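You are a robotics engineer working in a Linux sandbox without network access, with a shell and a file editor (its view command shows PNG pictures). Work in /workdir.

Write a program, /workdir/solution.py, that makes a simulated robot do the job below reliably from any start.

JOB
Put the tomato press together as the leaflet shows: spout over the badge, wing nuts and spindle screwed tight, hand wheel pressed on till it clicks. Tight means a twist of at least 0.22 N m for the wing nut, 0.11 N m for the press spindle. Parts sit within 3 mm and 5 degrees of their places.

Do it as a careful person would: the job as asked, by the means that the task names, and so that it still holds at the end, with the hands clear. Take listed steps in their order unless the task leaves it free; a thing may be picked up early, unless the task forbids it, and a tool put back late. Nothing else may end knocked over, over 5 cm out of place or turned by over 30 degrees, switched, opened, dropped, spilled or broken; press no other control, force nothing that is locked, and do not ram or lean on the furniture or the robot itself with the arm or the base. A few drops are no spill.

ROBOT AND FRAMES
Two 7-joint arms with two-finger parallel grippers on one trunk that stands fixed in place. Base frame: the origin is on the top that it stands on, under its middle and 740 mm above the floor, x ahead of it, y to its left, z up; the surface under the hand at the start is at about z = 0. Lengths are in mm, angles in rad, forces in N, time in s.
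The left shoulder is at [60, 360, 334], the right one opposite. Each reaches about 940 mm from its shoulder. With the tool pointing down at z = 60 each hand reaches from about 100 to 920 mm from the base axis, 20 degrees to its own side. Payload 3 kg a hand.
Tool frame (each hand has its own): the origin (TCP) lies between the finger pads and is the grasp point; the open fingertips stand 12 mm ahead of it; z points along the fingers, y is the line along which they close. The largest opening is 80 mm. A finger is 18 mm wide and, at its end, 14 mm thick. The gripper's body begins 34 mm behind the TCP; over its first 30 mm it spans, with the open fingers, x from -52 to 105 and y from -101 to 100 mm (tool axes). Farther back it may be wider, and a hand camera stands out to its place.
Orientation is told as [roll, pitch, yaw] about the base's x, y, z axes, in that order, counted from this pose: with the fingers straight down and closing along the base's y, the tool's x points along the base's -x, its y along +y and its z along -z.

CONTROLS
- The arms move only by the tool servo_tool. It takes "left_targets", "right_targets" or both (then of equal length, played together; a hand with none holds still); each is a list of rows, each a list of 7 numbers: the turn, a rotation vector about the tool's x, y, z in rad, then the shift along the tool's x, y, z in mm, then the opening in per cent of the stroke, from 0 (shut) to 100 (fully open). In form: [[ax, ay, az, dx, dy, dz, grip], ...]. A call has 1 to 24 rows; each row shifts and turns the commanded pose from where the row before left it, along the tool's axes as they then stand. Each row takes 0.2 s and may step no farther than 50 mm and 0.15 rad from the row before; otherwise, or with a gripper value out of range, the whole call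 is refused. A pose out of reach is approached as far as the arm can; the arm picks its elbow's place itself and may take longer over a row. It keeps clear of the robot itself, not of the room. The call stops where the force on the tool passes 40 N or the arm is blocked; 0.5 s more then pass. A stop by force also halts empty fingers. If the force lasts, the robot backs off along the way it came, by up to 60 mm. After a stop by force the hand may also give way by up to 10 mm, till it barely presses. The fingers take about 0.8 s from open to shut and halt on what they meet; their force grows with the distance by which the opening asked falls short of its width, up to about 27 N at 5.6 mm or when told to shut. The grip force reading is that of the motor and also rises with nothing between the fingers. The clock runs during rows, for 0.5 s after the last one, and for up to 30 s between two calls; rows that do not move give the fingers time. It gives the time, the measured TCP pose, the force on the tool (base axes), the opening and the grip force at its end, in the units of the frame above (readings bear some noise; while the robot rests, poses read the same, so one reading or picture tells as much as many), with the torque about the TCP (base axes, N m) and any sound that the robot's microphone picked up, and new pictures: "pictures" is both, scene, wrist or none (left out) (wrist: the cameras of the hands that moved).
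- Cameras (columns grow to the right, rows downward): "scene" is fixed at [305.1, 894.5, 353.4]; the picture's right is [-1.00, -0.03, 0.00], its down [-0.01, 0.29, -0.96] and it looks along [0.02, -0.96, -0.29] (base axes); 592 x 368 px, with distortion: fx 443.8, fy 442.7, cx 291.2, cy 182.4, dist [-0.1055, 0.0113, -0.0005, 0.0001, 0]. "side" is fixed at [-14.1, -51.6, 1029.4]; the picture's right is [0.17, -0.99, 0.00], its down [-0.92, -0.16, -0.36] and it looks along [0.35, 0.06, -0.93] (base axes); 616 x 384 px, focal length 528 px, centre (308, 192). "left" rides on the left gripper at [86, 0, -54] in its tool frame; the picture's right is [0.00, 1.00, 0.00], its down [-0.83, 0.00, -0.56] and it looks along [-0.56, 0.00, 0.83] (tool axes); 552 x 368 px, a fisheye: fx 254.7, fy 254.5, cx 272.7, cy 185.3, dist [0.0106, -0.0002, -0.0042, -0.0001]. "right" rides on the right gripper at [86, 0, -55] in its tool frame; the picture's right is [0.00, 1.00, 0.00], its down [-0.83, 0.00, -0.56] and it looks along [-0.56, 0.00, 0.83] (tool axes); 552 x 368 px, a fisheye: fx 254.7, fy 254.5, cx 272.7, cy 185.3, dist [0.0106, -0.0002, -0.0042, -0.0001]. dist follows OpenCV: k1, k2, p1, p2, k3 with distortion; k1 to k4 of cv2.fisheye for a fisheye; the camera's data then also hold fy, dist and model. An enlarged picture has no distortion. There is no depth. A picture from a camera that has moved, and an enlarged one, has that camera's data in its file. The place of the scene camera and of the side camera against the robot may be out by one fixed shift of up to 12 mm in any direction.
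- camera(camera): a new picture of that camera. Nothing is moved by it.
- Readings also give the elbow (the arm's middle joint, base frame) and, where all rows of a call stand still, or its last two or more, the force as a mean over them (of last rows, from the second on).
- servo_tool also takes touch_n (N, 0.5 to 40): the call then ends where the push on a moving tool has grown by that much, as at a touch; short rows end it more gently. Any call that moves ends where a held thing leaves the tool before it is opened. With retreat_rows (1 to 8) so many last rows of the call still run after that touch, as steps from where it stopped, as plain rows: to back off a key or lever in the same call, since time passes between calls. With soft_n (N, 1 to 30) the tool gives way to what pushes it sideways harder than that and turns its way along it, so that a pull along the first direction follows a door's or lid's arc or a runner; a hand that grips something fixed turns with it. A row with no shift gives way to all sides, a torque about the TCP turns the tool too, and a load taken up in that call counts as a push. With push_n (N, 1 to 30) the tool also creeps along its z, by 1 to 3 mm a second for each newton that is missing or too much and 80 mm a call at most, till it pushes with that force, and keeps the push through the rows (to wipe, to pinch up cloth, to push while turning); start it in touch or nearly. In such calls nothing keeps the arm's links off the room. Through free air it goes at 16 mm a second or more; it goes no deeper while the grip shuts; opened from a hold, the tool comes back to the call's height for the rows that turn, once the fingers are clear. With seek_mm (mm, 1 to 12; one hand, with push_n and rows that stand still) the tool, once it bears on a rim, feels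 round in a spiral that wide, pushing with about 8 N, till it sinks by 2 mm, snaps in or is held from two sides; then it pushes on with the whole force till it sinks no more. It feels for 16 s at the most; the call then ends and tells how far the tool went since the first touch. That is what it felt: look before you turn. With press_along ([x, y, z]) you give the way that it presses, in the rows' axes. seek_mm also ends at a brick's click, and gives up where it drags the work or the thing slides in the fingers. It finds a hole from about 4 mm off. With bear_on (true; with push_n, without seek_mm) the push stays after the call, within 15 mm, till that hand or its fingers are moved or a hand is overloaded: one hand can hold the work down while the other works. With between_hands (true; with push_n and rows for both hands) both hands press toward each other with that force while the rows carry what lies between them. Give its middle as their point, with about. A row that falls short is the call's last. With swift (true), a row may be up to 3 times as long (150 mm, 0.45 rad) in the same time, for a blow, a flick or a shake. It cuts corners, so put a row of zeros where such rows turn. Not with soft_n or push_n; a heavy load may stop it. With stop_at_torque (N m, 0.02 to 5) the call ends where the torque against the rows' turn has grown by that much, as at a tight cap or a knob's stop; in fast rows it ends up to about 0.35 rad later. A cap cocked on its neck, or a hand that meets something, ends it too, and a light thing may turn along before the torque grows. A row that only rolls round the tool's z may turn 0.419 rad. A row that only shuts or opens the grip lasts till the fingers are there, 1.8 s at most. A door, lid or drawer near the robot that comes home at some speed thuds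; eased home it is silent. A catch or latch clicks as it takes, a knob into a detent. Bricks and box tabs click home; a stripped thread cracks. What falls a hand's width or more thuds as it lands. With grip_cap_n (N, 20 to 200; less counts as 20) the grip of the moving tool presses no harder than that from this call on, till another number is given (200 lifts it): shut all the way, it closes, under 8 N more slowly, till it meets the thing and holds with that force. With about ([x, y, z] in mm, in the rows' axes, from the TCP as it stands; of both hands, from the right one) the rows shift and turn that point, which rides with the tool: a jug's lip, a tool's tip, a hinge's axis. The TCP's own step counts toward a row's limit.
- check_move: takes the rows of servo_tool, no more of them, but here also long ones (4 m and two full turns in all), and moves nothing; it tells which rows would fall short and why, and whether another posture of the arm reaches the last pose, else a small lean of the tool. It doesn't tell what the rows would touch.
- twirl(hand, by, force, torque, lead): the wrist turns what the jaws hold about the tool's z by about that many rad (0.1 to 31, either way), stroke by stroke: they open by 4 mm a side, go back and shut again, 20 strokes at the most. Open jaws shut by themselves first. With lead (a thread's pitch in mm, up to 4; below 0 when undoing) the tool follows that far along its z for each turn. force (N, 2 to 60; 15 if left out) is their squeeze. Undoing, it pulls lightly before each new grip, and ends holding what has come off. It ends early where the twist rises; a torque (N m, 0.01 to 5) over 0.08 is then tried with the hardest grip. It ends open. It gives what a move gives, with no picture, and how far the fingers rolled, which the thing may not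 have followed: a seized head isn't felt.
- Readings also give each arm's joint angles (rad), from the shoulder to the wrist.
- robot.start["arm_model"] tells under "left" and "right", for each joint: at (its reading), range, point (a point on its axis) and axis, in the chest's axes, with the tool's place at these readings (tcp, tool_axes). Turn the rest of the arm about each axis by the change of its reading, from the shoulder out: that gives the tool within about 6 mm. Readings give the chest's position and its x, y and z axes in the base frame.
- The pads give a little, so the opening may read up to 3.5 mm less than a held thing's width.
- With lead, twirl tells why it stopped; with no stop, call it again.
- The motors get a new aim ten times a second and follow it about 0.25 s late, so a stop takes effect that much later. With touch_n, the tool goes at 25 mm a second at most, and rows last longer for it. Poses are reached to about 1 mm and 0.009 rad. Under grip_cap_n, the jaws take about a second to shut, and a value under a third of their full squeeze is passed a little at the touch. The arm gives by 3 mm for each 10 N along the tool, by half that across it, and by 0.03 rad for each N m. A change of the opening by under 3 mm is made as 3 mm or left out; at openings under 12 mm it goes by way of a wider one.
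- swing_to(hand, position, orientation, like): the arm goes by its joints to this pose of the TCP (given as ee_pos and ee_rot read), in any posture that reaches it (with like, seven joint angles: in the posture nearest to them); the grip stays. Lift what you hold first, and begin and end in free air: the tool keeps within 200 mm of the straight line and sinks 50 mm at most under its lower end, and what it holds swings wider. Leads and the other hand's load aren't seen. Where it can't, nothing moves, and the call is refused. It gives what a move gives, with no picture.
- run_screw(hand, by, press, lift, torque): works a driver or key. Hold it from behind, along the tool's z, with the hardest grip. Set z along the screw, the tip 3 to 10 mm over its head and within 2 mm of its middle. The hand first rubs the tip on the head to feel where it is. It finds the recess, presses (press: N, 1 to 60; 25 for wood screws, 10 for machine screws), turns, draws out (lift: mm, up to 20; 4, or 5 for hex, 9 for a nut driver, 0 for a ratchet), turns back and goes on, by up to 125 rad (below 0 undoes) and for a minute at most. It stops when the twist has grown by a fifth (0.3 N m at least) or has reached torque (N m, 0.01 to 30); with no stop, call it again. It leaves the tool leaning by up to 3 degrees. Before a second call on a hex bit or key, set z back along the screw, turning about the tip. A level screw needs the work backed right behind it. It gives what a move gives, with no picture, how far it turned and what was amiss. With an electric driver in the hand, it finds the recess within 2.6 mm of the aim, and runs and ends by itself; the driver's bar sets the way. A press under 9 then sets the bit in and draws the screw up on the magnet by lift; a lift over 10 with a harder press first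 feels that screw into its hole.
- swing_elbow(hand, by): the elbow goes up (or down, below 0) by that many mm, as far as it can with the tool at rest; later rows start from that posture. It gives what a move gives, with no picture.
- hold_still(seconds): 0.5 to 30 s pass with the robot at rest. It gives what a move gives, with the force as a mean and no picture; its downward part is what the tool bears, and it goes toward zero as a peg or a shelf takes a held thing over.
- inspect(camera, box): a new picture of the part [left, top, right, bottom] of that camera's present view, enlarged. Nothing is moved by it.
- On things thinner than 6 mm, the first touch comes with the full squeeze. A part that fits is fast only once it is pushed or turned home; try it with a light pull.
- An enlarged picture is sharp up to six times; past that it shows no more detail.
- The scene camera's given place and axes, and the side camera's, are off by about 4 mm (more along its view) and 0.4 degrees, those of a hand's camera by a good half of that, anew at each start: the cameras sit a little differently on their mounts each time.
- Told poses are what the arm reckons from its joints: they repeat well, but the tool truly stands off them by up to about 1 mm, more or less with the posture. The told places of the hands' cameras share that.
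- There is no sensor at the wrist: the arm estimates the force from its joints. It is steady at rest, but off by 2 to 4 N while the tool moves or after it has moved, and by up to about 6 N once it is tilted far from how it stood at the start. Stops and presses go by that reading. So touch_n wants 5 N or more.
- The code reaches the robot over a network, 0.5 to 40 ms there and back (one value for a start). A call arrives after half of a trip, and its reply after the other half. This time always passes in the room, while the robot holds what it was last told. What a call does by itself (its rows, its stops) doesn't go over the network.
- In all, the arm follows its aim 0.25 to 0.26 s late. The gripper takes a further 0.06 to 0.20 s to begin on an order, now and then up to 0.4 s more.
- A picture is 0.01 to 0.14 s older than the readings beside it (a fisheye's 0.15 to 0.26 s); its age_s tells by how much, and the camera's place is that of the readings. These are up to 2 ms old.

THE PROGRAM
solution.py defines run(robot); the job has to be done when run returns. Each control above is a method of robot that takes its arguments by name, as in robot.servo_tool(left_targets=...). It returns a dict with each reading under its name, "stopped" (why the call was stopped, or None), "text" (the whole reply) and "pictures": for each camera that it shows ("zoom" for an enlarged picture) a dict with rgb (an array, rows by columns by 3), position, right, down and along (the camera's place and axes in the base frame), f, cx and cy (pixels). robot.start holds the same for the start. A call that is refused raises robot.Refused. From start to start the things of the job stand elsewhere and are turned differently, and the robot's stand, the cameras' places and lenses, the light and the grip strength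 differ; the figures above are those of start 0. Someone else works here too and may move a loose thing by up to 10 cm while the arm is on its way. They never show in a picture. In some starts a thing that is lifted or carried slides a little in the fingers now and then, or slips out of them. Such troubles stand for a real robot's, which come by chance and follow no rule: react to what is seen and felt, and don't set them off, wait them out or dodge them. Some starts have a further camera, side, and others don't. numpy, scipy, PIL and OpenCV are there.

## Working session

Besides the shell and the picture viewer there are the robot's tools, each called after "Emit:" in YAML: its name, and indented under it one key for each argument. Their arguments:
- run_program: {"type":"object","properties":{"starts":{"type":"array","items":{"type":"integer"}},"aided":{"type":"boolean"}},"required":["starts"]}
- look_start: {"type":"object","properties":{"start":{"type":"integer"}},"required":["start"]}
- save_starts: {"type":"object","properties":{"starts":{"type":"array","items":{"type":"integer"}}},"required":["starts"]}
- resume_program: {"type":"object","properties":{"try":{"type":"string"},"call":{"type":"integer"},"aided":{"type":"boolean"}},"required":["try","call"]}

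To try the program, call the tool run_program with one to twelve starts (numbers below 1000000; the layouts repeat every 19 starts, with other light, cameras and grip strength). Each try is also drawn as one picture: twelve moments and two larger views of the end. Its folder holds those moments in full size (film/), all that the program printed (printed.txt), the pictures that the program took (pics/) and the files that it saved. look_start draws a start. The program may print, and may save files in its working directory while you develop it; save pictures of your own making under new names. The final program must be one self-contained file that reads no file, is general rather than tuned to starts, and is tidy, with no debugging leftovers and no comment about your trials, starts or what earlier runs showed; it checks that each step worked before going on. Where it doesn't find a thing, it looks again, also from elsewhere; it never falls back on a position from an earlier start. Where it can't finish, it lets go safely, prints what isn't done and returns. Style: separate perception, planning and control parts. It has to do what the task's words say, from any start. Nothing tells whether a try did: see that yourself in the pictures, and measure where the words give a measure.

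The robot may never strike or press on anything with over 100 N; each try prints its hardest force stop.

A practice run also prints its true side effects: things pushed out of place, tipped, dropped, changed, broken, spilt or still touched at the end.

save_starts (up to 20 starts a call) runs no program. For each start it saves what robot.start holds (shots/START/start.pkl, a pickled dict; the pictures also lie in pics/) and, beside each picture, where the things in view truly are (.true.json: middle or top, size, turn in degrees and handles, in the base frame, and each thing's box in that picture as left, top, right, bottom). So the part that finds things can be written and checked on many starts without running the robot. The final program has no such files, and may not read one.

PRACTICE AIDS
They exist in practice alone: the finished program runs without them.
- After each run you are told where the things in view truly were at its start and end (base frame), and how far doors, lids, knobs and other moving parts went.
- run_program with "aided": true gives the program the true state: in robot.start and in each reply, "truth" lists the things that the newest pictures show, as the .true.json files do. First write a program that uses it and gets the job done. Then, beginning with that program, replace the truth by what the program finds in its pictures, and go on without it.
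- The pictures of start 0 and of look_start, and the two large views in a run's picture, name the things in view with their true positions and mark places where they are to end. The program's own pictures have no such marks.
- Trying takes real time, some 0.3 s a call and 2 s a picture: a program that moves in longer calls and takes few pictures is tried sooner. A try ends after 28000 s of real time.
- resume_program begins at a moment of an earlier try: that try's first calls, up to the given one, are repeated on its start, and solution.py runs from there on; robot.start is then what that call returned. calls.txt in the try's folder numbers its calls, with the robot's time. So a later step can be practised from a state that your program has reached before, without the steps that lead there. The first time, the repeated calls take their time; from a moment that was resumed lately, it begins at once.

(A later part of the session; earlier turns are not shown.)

```bash
cd /workdir && wc -l src/* && ls dev runs | head -150
```

```text
   254 src/a_geometry.py
   127 src/b_parts.py
   163 src/c_robot.py
   268 src/d_vision.py
    77 src/e_ascene.py
   353 src/e_bsearch.py
   301 src/e_planning.py
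   408 src/e_zgrasps.py
   219 src/f_control.py
   408 src/g_skills.py
   206 src/h_task.py
  2784 total
dev:
aid.py
bias.py
c1.py
c2.py
c3.py
c4.py
c5.py
f1.py
fake.py
found21.pkl
found23.pkl
found25.pkl
found26.pkl
found28.pkl
found30.pkl
found32.pkl
found33.pkl
found35.pkl
found36.pkl
g1.py
g2.py
l.sh
lib0.py
log.py
m1.py
m2.py
m3.py
m4.py
m5.py
mk.py
off.py
p1.py
p10.py
p11.py
p12.py
p2.py
p3.py
p4.py
p5.py
p6.py
p7.py
p8.py
p9.py
par.sh
poses.pkl
q1.py
q2.py
q3.py
q4.py
q5.py
q6.py
q7.py
q8.py
r1.py
s1.py
s2.py
s3.py
slips.py
st.py
sub.py
sv.py
t.sh
truth.py
util.py
v1.py
v10.py
v11.py
v12.py
v9.py
vis.py
x1.py
x2.py
x3.py
x4.py
x5.py
x_probe.py
y1.py
y2.py
y3.py
y4.py
y5.py
z1.py
z2.py
z3.py
z4.py
z5.py

runs:
002_start0
003_start0
004_start0
005_start0
006_start0
007_start0
008_start0
009_start0
010_start4
010_start7
011_start4
011_start7
012_start15
012_start9
013_start0
014_start0
015_start0
016_start0
017_start0
017_start8
018_start8
019_start21
019_start28
020_start21
020_start23
020_start25
020_start26
020_start28
020_start30
020_start32
020_start33
020_start35
020_start36
021_start23
022_start23
023_start23
024_start23
025_start23
026_start23
027_start23
028_start23
029_start23
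030_start23
031_start23
032_start23
033_start23
034_start23
035_start23
036_start23
037_start38
037_start39
037_start41
037_start43
038_start46
038_start48
038_start55
038_start57
039_start50
039_start53
039_start65
039_start76
```

```bash
cd /workdir && cat src/h_task.py
```

```text
# ======================================================================================
# The job, step by step
# ======================================================================================

class Assembler:
    """Carries out the leaflet's steps, and goes on from whatever it finds when one goes wrong."""

    ACTIONS_PER_STEP, TROUBLES_PER_STEP = 40, 12
    SEATED = 2.0    # a part that is seen within this height of its seat counts as seated

    def __init__(self, robot):
        self.scene = Scene()
        self.rig = Rig(robot, self.scene)
        self.observer = Observer(self.rig)
        self.handler = Handler(self.rig, self.observer)
        self.fastener = Fastener()

    def prepare(self):
        for arm in self.rig.arms.values():
            arm.move(placed(arm.pose, [430, max(arm.pose[1, 3], -350), 370]))
            for _ in range(3):
                if arm.calibrate():
                    break
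                arm.move(moved(arm.pose, (-40, 0, 0)))
        self.observer.survey([fit.kind for fit in LEAFLET_STEPS])
        if not self.scene.built:
            raise Trouble("the base of the press is nowhere to be seen")

    def carry_out(self, fit):
        troubles, in_doubt = 0, False
        for _ in range(self.ACTIONS_PER_STEP):
            try:
                if in_doubt:
                    self.hands_up()
                    self.observer.survey([fit.kind])
                    in_doubt = False
                done = self.advance(fit)
                if done:
                    return self.scene.build(done)
            except Trouble as trouble:
                troubles, in_doubt = troubles + 1, in_doubt or not isinstance(trouble, NoWay)
                note("TROUBLE", trouble)
                if troubles == self.TROUBLES_PER_STEP:
                    raise
                print(f"At the {fit.kind}: {trouble}. Looking again.")
        raise Trouble(f"the {fit.kind} does not come to sit as it should")

    def advance(self, fit):
        """Do the next thing that this step needs. Returns the part once it is seen to be in place and fast."""
        if any(self.lay_aside(body) for body in self.in_the_way(fit)):
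            return None
        holder = self.rig.holder()
        bodies = [holder.load] if holder else [body for body in self.scene.loose if body.kind == fit.kind]
        if not bodies or bodies[0].kind != fit.kind:
            raise Trouble(f"no {fit.kind} is at hand")
        body = min(bodies, key=lambda body: height_over_seat(body, fit, self.scene))
        height = math.inf if holder else height_over_seat(body, fit, self.scene)
        near = not holder and np.linalg.norm((body.middle - seat_of(fit, self.scene)[:3, 3])[:2]) < 15
        if near and not body.examined:
            return self.observer.examine(self.observer.go_above(body), body)
        if height > fit.stand_off + self.SEATED:
            return self.bring(fit, bodies)
        if fit.stand_off:
            return self.fasten(fit, body, height)
        return self.check(self.observer.go_above(body), body, fit)

    def check(self, arm, body, fit):
        """Look at a part. Returns it if it is on its seat."""
        self.observer.examine(arm, body)
        note("CHECK", fit.kind, (inverse(self.scene.part(fit.mate).pose) @ body.pose)[:3, 3] - fit.seat, yaw_of(inverse(self.scene.built[0].pose) @ body.pose), height_over_seat(body, fit, self.scene))
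        if height_over_seat(body, fit, self.scene) > self.SEATED:
            return None
        seat = seat_of(fit, self.scene)
        body.pose = placed(body.upright_pose, [*(body.upright_pose if fit.loose else seat)[:2, 3], seat[2, 3]])
        if fit.kind == "crossbar":
            body.pose = nearest_alike(fit.kind, seat, body.pose)
        return body

    def plan(self, body, goal):
        holder = self.rig.holder()
        held = holder and (holder.side, Grasp(inverse(holder.grip), holder.gap + 1.0))
        return plan_move(body, goal, self.scene, self.rig.working_spaces(body), held)

    def carry(self, body, move):
        """Take a part to where the move ends. Returns the arm that then holds it there, or None."""
        note("=====", body.kind, move.side, "held" if self.rig.holder() else body.middle, math.degrees(math.acos(-min(move.pick.grasp.pose[2, 2], 1) * .99999)), move.pick.grasp.width, move.cost, move.put.part[:3, 3], tilt_of(move.put.part), move.pick.opening, move.put.opening, move.put.rise)
        arm, body.snug = self.rig.take_turn(move.side), False
        if not arm.load:
            tool = self.handler.approach(arm, body, move.pick)
            if tool is None or not self.handler.pick(arm, body, move.pick, tool):
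                return None
        return arm if self.handler.put(arm, move.put, move.place) else None

    def in_the_way(self, fit):
        """The parts of later steps that are in the fingers, or that the crossbar would shut in."""
        holder = self.rig.holder()
        if holder or fit.kind != "crossbar":
            return [holder.load] if holder and holder.load.kind != fit.kind else []
        crossbar = Body(fit.kind, seat_of(fit, self.scene))
        return [body for body in self.scene.loose if body.kind != fit.kind and crossbar.covers(body.middle, -SHUT_IN)
                and not plan_move(body, None, self.scene, self.rig.working_spaces(body, [crossbar]))]

    def lay_aside(self, body):
        """Move a part to an open spot. Returns whether there is a way to do so."""
        move = self.plan(body, None)
        arm = move and self.carry(body, move)
        if arm:
            self.handler.let_go(arm, move.put)
        return bool(move)

    def bring(self, fit, bodies):
        """Make one move toward the goal with the handiest of these parts."""
        goal = goal_of(fit, self.scene)
        plans = [(move, body) for body in bodies for move in [self.plan(body, goal)] if move]
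        if not plans:
            return self.look_closer(bodies)
        move, body = min(plans, key=lambda plan: (plan[0].place is not goal, plan[0].cost))
        arm = self.carry(body, move)
        if not arm:
            return None
        if move.place is goal and goal.straight:
            return self.drive_home(arm, body, fit, move.put, fit.stand_off)
        if move.place is goal and fit.loose:
            self.handler.centre(arm)
        self.handler.let_go(arm, move.put)
        return None

    def look_closer(self, bodies):
        """No grip was found on these parts; perhaps one of them lies otherwise than it seemed from afar."""
        body = next((body for body in bodies if not body.examined), None)
        if not body:
            raise Trouble(f"no way was found to take the {bodies[0].kind} to its place")
        self.observer.examine(self.observer.go_above(body), body)
        self.scene.set_down(body)

    def fasten(self, fit, body, height):
        """Take a part that has been started on its seat from above, and drive it on."""
        body.snug = body.snug and height < self.SEATED
        by_wings = fit.kind == "nut" and body.snug
        found = MovePlanner(body, self.rig.working_spaces(body), WING_FORK if by_wings else None).hold_from_above()
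        if not found:
            raise Trouble(f"neither hand gets above the {fit.kind}")
        note("===== fasten", fit.kind, height, found[0], found[1].cost, found[1].joints)
        arm, hold = self.rig.take_turn(found[0]), found[1]
        tool = self.handler.approach(arm, body, hold, keep_upright=True)
        if tool is None or abs(height_over_seat(body, fit, self.scene) - height) > self.SEATED:
            return None
        self.handler.reach(arm, body, tool)
        if by_wings:
            arm.set_opening(hold.grasp.width)
        elif not self.handler.close_on(arm, body, hold):
            return None
        return self.drive_home(arm, body, fit, hold, height)

    def drive_home(self, arm, body, fit, hold, height):
        """Press, spin down or tighten the part in the fingers. Returns it if it is then fast on its seat."""
        fast = False
        if not fit.thread:
            fast = self.fastener.press(arm)
        elif body.snug:
            fast = body.snug = self.fastener.tighten(arm, fit.thread)
        else:
            body.snug = self.fastener.run_down(arm, fit.thread, height)
        body.pose = placed(upright(arm.pose @ inverse(hold.grasp.pose)), seat_of(fit, self.scene)[:3, 3])
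        if hold.grasp is WING_FORK[0]:
            body.pose = body.pose @ rot_z(FORK_LAG)
            arm.rows([[0, 0, -FORK_LAG / 3, 0, 0, 0]] * 3)
        self.handler.let_go(arm, hold._replace(opening=max(hold.opening, arm.opening)))
        seated = self.check(arm, body, fit)
        return seated if fast else None

    def hands_up(self):
        """Open the fingers that hold no part, and lift both hands clear of everything."""
        for arm in self.rig.arms.values():
            if not arm.load and arm.opening < arm.gap - 1:
                arm.set_opening(min(arm.gap + 9, FULL_GAP))
            self.rig.rise(arm, self.rig.spaces(arm))

    def retire(self):
        """Lay down what is still held, and take both hands away."""
        self.hands_up()
        for _ in range(3):
            if self.rig.holder():
                self.lay_aside(self.rig.holder().load)
        for arm in self.rig.arms.values():
            self.rig.park(arm)


def run(robot):
    robot = Counted(robot)    # DEV
    assembler, steps = Assembler(robot), list(LEAFLET_STEPS)
    try:
        assembler.prepare()
        while steps:
            save_state(steps[0].kind, assembler.rig)    # DEV
            assembler.carry_out(steps[0])
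            steps.pop(0)
        print("The press is put together.")
    except (Trouble, robot.Refused) as trouble:
        print(f"Stopped, as {trouble}. Not done: {', '.join(fit.kind for fit in steps)}.")
    try:
        assembler.retire()
    except (Trouble, robot.Refused) as trouble:
        print(f"The hands could not be taken away, as {trouble}.")
```

```bash
cd /workdir && cat src/a_geometry.py src/b_parts.py
```

```text
import copy
import functools
import itertools
import math
from typing import NamedTuple

import cv2
import numpy as np
from scipy.spatial.transform import Rotation


# ======================================================================================
# Geometry: rigid transforms (4 x 4 matrices, mm) and simple solids
# ======================================================================================

UP = np.array([0.0, 0.0, 1.0])


def shift(x=0.0, y=0.0, z=0.0):
    pose = np.eye(4)
    pose[:3, 3] = x, y, z
    return pose


def turn(vector):
    pose = np.eye(4)
    pose[:3, :3] = cv2.Rodrigues(np.asarray(vector, float))[0]
    return pose


def rot_x(angle):
    return turn([angle, 0.0, 0.0])


def rot_y(angle):
    return turn([0.0, angle, 0.0])


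def rot_z(angle):
    return turn([0.0, 0.0, angle])


def inverse(pose):
    return np.linalg.inv(pose)


def apply(pose, points):
    return np.asarray(points, float) @ pose[:3, :3].T + pose[:3, 3]


def moved(pose, offset):
    """The pose shifted along the base axes."""
    return shift(*offset) @ pose


def placed(pose, position):
    """The same orientation at another position."""
    return moved(pose, np.asarray(position, float) - pose[:3, 3])


def unit(vectors):
    vectors = np.asarray(vectors, float)
    return vectors / np.maximum(np.linalg.norm(vectors, axis=-1, keepdims=True), 1e-9)


def rotation_vector(pose):
    return Rotation.from_matrix(pose[:3, :3]).as_rotvec()


def turn_between(start, end):
    """The shortest turn that takes one direction into another."""
    axis = np.cross(start, end)
    if np.linalg.norm(axis) < 1e-9:
        return np.eye(4) if np.dot(start, end) > 0 else rot_x(math.pi)
    return turn(unit(axis) * math.atan2(np.linalg.norm(axis), np.dot(start, end)))


def tilt_of(pose):
    return math.acos(np.clip(pose[2, 2], -1.0, 1.0))


def yaw_of(pose):
    return math.atan2(pose[1, 0], pose[0, 0])


def upright(pose, height=0.0, direction=UP):
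    """The pose with its z axis turned into a direction, about the point at this height on that axis."""
    turned = turn_between(pose[:3, 2], direction) @ pose
    return moved(turned, apply(pose - turned, (0, 0, height)))


def wrap(angle, period=2 * math.pi):
    return (angle + period / 2) % period - period / 2


def angle_between(first, second):
    """The turn from one pose to another."""
    return np.linalg.norm(rotation_vector(inverse(first) @ second))


def distance_between(first, second):
    return np.linalg.norm(first[:3, 3] - second[:3, 3])


def circle_of(count):
    return np.arange(count) * 2 * math.pi / count


def spaced(start, end, step):
    """Points from start to end, both included, at most one step apart."""
    length = np.linalg.norm(np.subtract(end, start))
    return np.linspace(start, end, int(math.ceil(length / step)) + 1)


def blend(start, end, share):
    """The pose that lies a share of the straight way from start to end."""
    part_turn = turn(rotation_vector(inverse(start) @ end) * share)
    return placed(start @ part_turn, start[:3, 3] + share * (end[:3, 3] - start[:3, 3]))


class Round:
    """A solid of revolution about z. Its outer and inner profiles list (radius, height), going up."""

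    def __init__(self, outer, inner=(), frame=None):
        self.outer, self.inner = np.array(outer, float), np.array(inner, float).reshape(-1, 2)
        self.frame = np.eye(4) if frame is None else frame

    def contains(self, points, inset):
        r, z = np.hypot(points[..., 0], points[..., 1]), points[..., 2]
        inside = r < np.interp(z, self.outer[:, 1], self.outer[:, 0], left=-np.inf, right=-np.inf) - inset
        if len(self.inner):
            inside &= r > np.interp(z, self.inner[:, 1], self.inner[:, 0], left=-np.inf, right=-np.inf) + inset
        return inside

    def surface(self, step):
        low, high = self.outer[[0, -1], 1]
        ends = [(np.interp(z, self.inner[:, 1], self.inner[:, 0], left=0, right=0) if len(self.inner) else 0, z)
                for z in (low, high)]
        profile = [ends[0], *self.outer, ends[1]]
        points = []
        for r, z in np.concatenate([spaced(a, b, step)[:-1] for a, b in zip(profile, profile[1:])] + [ends[1:]]):
            angles = circle_of(max(1, int(math.ceil(2 * math.pi * r / step))))
            points.append(np.c_[r * np.cos(angles), r * np.sin(angles), np.full(len(angles), z)])
        return np.concatenate(points)

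    def edges(self, eye, step):
        """Points and tangents of the rims and of the outlines as seen from the eye."""
        points, tangents = [], []
        for r, z in np.r_[self.outer, self.inner]:
            angles = circle_of(max(8, int(2 * math.pi * r / step)))
            c, s, zero = np.cos(angles), np.sin(angles), np.zeros(len(angles))
            points.append(np.c_[r * c, r * s, zero + z])
            tangents.append(np.c_[-s, c, zero])
        reach = math.hypot(eye[0], eye[1])
        for (r0, z0), (r1, z1) in zip(self.outer, self.outer[1:]):
            level_radius = r0 + (r1 - r0) * (eye[2] - z0) / max(z1 - z0, 1e-6)
            for side in (-1, 1) if reach > abs(level_radius) and z1 - z0 > step else ():
                angle = math.atan2(eye[1], eye[0]) + side * math.acos(level_radius / reach)
                line = spaced(*[[r * math.cos(angle), r * math.sin(angle), z] for r, z in ((r0, z0), (r1, z1))], step)
                points.append((line[1:] + line[:-1]) / 2)
                tangents.append(np.tile(unit(line[1] - line[0]), (len(line) - 1, 1)))
        return np.concatenate(points), np.concatenate(tangents)


def cylinder(radius, low, high, bore=0.0, frame=None):
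    return Round([(radius, low), (radius, high)], [(bore, low), (bore, high)] if bore else (), frame)


class Prism:
    """A convex polygon (counter-clockwise) drawn out along z."""

    def __init__(self, outline, low, high, frame=None):
        self.outline, self.low, self.high = np.array(outline, float), low, high
        self.frame = np.eye(4) if frame is None else frame
        self.sides = list(zip(self.outline, np.roll(self.outline, -1, axis=0)))
        self.normals = unit([[b[1] - a[1], a[0] - b[0]] for a, b in self.sides])
        self.offsets = (self.normals * self.outline).sum(1)

    def contains(self, points, inset):
        z = points[..., 2]
        within = (points[..., :2] @ self.normals.T < self.offsets - inset).all(-1)
        return within & (z > self.low + inset) & (z < self.high - inset)

    def surface(self, step):
        border = np.concatenate([spaced(a, b, step)[:-1] for a, b in self.sides])
        points = [np.c_[border, np.full(len(border), z)] for z in spaced(self.low, self.high, step)]
        axes = [spaced(a, b, step) for a, b in zip(self.outline.min(0), self.outline.max(0))]
        grid = np.stack(np.meshgrid(*axes), -1).reshape(-1, 2)
        grid = grid[(grid @ self.normals.T < self.offsets - 0.1).all(-1)]
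        points += [np.c_[grid, np.full(len(grid), z)] for z in (self.low, self.high)]
        return np.concatenate(points)

    def edges(self, eye, step):
        lines = [([*a, z], [*b, z]) for a, b in self.sides for z in (self.low, self.high)]
        lines += [([*a, self.low], [*a, self.high]) for a in self.outline]
        points, tangents = [], []
        for a, b in lines:
            line = spaced(a, b, step)
            points.append((line[1:] + line[:-1]) / 2)
            tangents.append(np.tile(unit(line[1] - line[0]), (len(line) - 1, 1)))
        return np.concatenate(points), np.concatenate(tangents)


def box(x0, x1, y0, y1, low, high, frame=None):
    return Prism([(x0, y0), (x1, y0), (x1, y1), (x0, y1)], low, high, frame)


def profile_xz(outline, half_width):
    """A prism whose outline is given in the x-z plane."""
    return Prism(outline, -half_width, half_width, rot_x(math.pi / 2))


class Shape:
    """A union of solids."""

    def __init__(self, *solids):
        self.solids = solids
        self._surfaces = {}
        points = self.surface(6.0)
        self.low, self.high = points.min(0), points.max(0)
        self.middle = (self.low + self.high) / 2
        self.reach = np.linalg.norm(points - self.middle, axis=1).max()

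    def surface(self, step):
        if step not in self._surfaces:
            self._surfaces[step] = np.concatenate([apply(s.frame, s.surface(step)) for s in self.solids])
        return self._surfaces[step]

    def contains(self, points, inset=0.0):
        near = ((points > self.low - 1) & (points < self.high + 1)).all(-1)
        chosen = points[near]
        inside = np.zeros(len(chosen), bool)
        for solid in self.solids:
            inside |= solid.contains(apply(inverse(solid.frame), chosen), inset)
        near[near] = inside
        return near

    def edges(self, eye, step):
        points, tangents = [], []
        for solid in self.solids:
            p, t = solid.edges(apply(inverse(solid.frame), eye), step)
            points.append(apply(solid.frame, p))
            tangents.append(t @ solid.frame[:3, :3].T)
        return np.concatenate(points), np.concatenate(tangents)


def joined(pieces):
    """One shape out of several, each at its pose."""
    solids = []
    for shape, pose in pieces:
        for solid in map(copy.copy, shape.solids):
            solid.frame = pose @ solid.frame
            solids.append(solid)
    return Shape(*solids)


# ======================================================================================
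# The parts of the press. Each has its origin at the middle of its underside, z up.
# ======================================================================================

COLUMN_X = 82.0
BOARD_TOP, BASE_TOP, WASHER_PEG_TOP = 8.0, 18.0, 16.0
TUBE, SLEEVE_PEGS, WASHER_PEGS = shift(20, -12), (shift(20, 100), shift(20, 45)), (shift(-70, 105), shift(-70, 55))
WING = [(6.5, 3), (14, 4.7), (20.6, 12), (20.3, 17.5), (18, 20.5), (13, 20.4), (6.5, 10.5)]

NUT_ROLL = 0.28    # a nut that lies on its side rolls this far, until one wing is on the ground

SPOUT = cylinder(5, 59, 84, frame=shift(z=9) @ rot_x(math.pi / 2))
BADGE = box(-36, 36, -70, -67, 3, 15)
SPINDLE_TUBE = cylinder(9.4, BOARD_TOP, 42, bore=6.8, frame=TUBE)

SHAPES = {
    "base": Shape(
        box(-99, 99, -67, 67, 1, 17), BADGE,
        *[Round([(3.85, 17), (4, 153.6), (2.9, 156)], frame=shift(x)) for x in (-COLUMN_X, COLUMN_X)],
        *[Round([(5.3, 18), (5.3, 22), (2, 28)], frame=shift(x, y)) for x in (-46.7, 46.7) for y in (-46.7, 46.7)]),
    "basin": Shape(
        Round([(60, 0), (60, 26)], [(57.5, 4), (57.5, 26)]), Round([(5, 4), (5, 12.7), (3.7, 14)]), SPOUT),
    "disc": Shape(
        Round([(43.5, 0.3), (43.5, 7), (11.8, 7), (11.8, 22)], [(6, 0), (6, 22)]),
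        Round([(41.4, 8)], [(39.2, 8)])),
    "drum": Shape(Round([(47.8, 0.2), (47.8, 65.8)], [(45.6, 0), (44.6, 1.1), (44.6, 64.9), (45.6, 66)])),
    "plate": Shape(Round([(43.5, 0), (43.5, 6), (11.9, 6), (11.9, 56), (4, 56), (4, 62.8), (2.8, 64)])),
    "button": Shape(Round([(12, 0.2), (12, 8.8), (12, 13), (11, 14)], [(5.3, 0), (4.7, 0.8), (4.7, 9)])),
    "sleeve": Shape(Round([(10, 0), (10, 110)], [(5.6, 0), (4.5, 1), (4.5, 109), (5.6, 110)])),
    "crossbar": Shape(box(-100, 100, -16, 16, 0, 16), Round([(13.9, 16), (13.9, 24)], [(6.6, 16), (6.6, 23), (7.6, 24)]),
                      *[Round([(4.8, 16)], frame=shift(x)) for x in (-COLUMN_X, COLUMN_X)]),
    "washer": Shape(Round([(10.45, 0), (10.95, 0.5), (10.95, 2.5), (10.45, 3)],
                          [(5.1, 0), (4.5, 0.6), (4.5, 2.4), (5.1, 3)])),
    "nut": Shape(Round([(8, 0.3), (8, 10.8)], [(5.2, 0), (4.3, 0.9), (4.3, 10.1), (5.2, 11)]),
                 *[Prism(WING, -2, 2, rot_z(a) @ rot_x(math.pi / 2)) for a in (0, math.pi)]),
    "spindle": Shape(Round([(3.8, 0), (6, 2.4), (6, 32), (11.8, 32), (11.8, 53.6), (5, 54), (5, 64), (4.2, 65)])),
    "wheel": Shape(Round([(12.7, 0), (12.7, 15.2), (28, 15.2), (28, 25.1)], [(5.2, 0), (5.2, 10)])),
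    "drying board": Shape(box(-138, 138, -148, 148, 0, BOARD_TOP)),
    "peg board": Shape(
        box(-119, 119, -129, 129, 0, BOARD_TOP), SPINDLE_TUBE,
        *[cylinder(3.5, BOARD_TOP, 40, frame=peg) for peg in SLEEVE_PEGS],
        *[Round([(7, BOARD_TOP), (7, WASHER_PEG_TOP), (3.1, WASHER_PEG_TOP), (3.1, 20)], frame=peg) for peg in WASHER_PEGS]),
    "leaflet": Shape(Prism([(-97, 0), (97, 0), (97, 268), (48, 268)], -210, 210, rot_x(math.pi / 2))),
}


class Body:
    """A part at a pose."""

    def __init__(self, kind, pose):
        self.kind, self.shape, self.pose = kind, SHAPES[kind], pose
        self.snug = False        # whether it has been spun down its thread to a stop
        self.fumbles = 0         # how often the fingers have closed on it poorly
        self.moves = 0           # how often it has been set down
        self.examined = False    # whether it has been seen from close by

    @property
    def middle(self):
        return apply(self.pose, self.shape.middle)

    @property
    def upright_pose(self):
        return upright(self.pose, 0.7 * self.shape.high[2])

    def surface(self, step):
        return apply(self.pose, self.shape.surface(step))

    def covers(self, points, inset=0.0):
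        """Which points lie over or under the body, if it stands upright."""
        local = apply(inverse(self.pose), points)[..., :2]
        return ((local > self.shape.low[:2] + inset) & (local < self.shape.high[:2] - inset)).all(-1)


class Thread(NamedTuple):
    pitch: float
    tight: float     # the twist (N m) from which on it counts as tight
    snug: float      # the twist up to which the fingertips can spin it


class Fit(NamedTuple):
    """How a part goes onto another one."""

    kind: str
    mate: str
    seat: tuple               # its place in the mate's frame
    entry: float              # how far above its seat it first meets anything
    drop: float = 0.0         # how far above its seat it may be let go
    guide: str = None         # the part, itself loose on its seat, that it has to pass on its way down
    loose: bool = False       # whether it has so much play that it has to be slid to the middle
    stand_off: float = 0.0    # how far above its seat it comes to rest until it is screwed or pressed home
    thread: Thread = None


COLUMNS = (COLUMN_X, -COLUMN_X)
LEAFLET_STEPS = [
    Fit("basin", "base", (0, 0, 18), 8, loose=True),
    Fit("disc", "base", (0, 0, 22), 10, guide="basin", loose=True),
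    Fit("drum", "base", (0, 0, 22), 7, guide="disc", loose=True),
    Fit("plate", "base", (0, 0, 44), 44, guide="drum", loose=True),
    Fit("button", "plate", (0, 0, 56), 8, drop=4),
    *[Fit("sleeve", "base", (x, 0, 18), 138, drop=8) for x in COLUMNS],
    Fit("crossbar", "base", (0, 0, 128), 28),
    *[Fit("washer", "base", (x, 0, 144), 12, drop=5) for x in COLUMNS],
    *[Fit("nut", "base", (x, 0, 147), 9, stand_off=7.6, thread=Thread(1.25, 0.22, 0.15)) for x in COLUMNS],
    Fit("spindle", "crossbar", (0, 0, -8), 32, stand_off=21.0, thread=Thread(3.0, 0.11, 0.3)),
    Fit("wheel", "spindle", (0, 0, 54), 11, stand_off=2.0),
]


def look_alikes(kind, pose, count=24):
    """The poses at which a part of this kind fills the same space."""
    if kind in ("base", "basin"):
        return [pose]
    if kind in ("crossbar", "nut"):
        return [pose, pose @ rot_z(math.pi)]
    poses = [pose]
    if kind in ("sleeve", "washer", "drum") and pose[2, 2] < 0.5:
        poses.append(pose @ shift(z=SHAPES[kind].high[2]) @ rot_x(math.pi))
    if tilt_of(pose) > 0.1:
        poses = [p @ rot_z(math.atan2(p[2, 1], p[2, 0])) for p in poses]
    return [p @ rot_z(a) for p in poses for a in circle_of(count)]


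def nearest_alike(kind, pose, reference):
    return max(look_alikes(kind, pose, 180), key=lambda alike: (alike[:3, :3] * reference[:3, :3]).sum())
```

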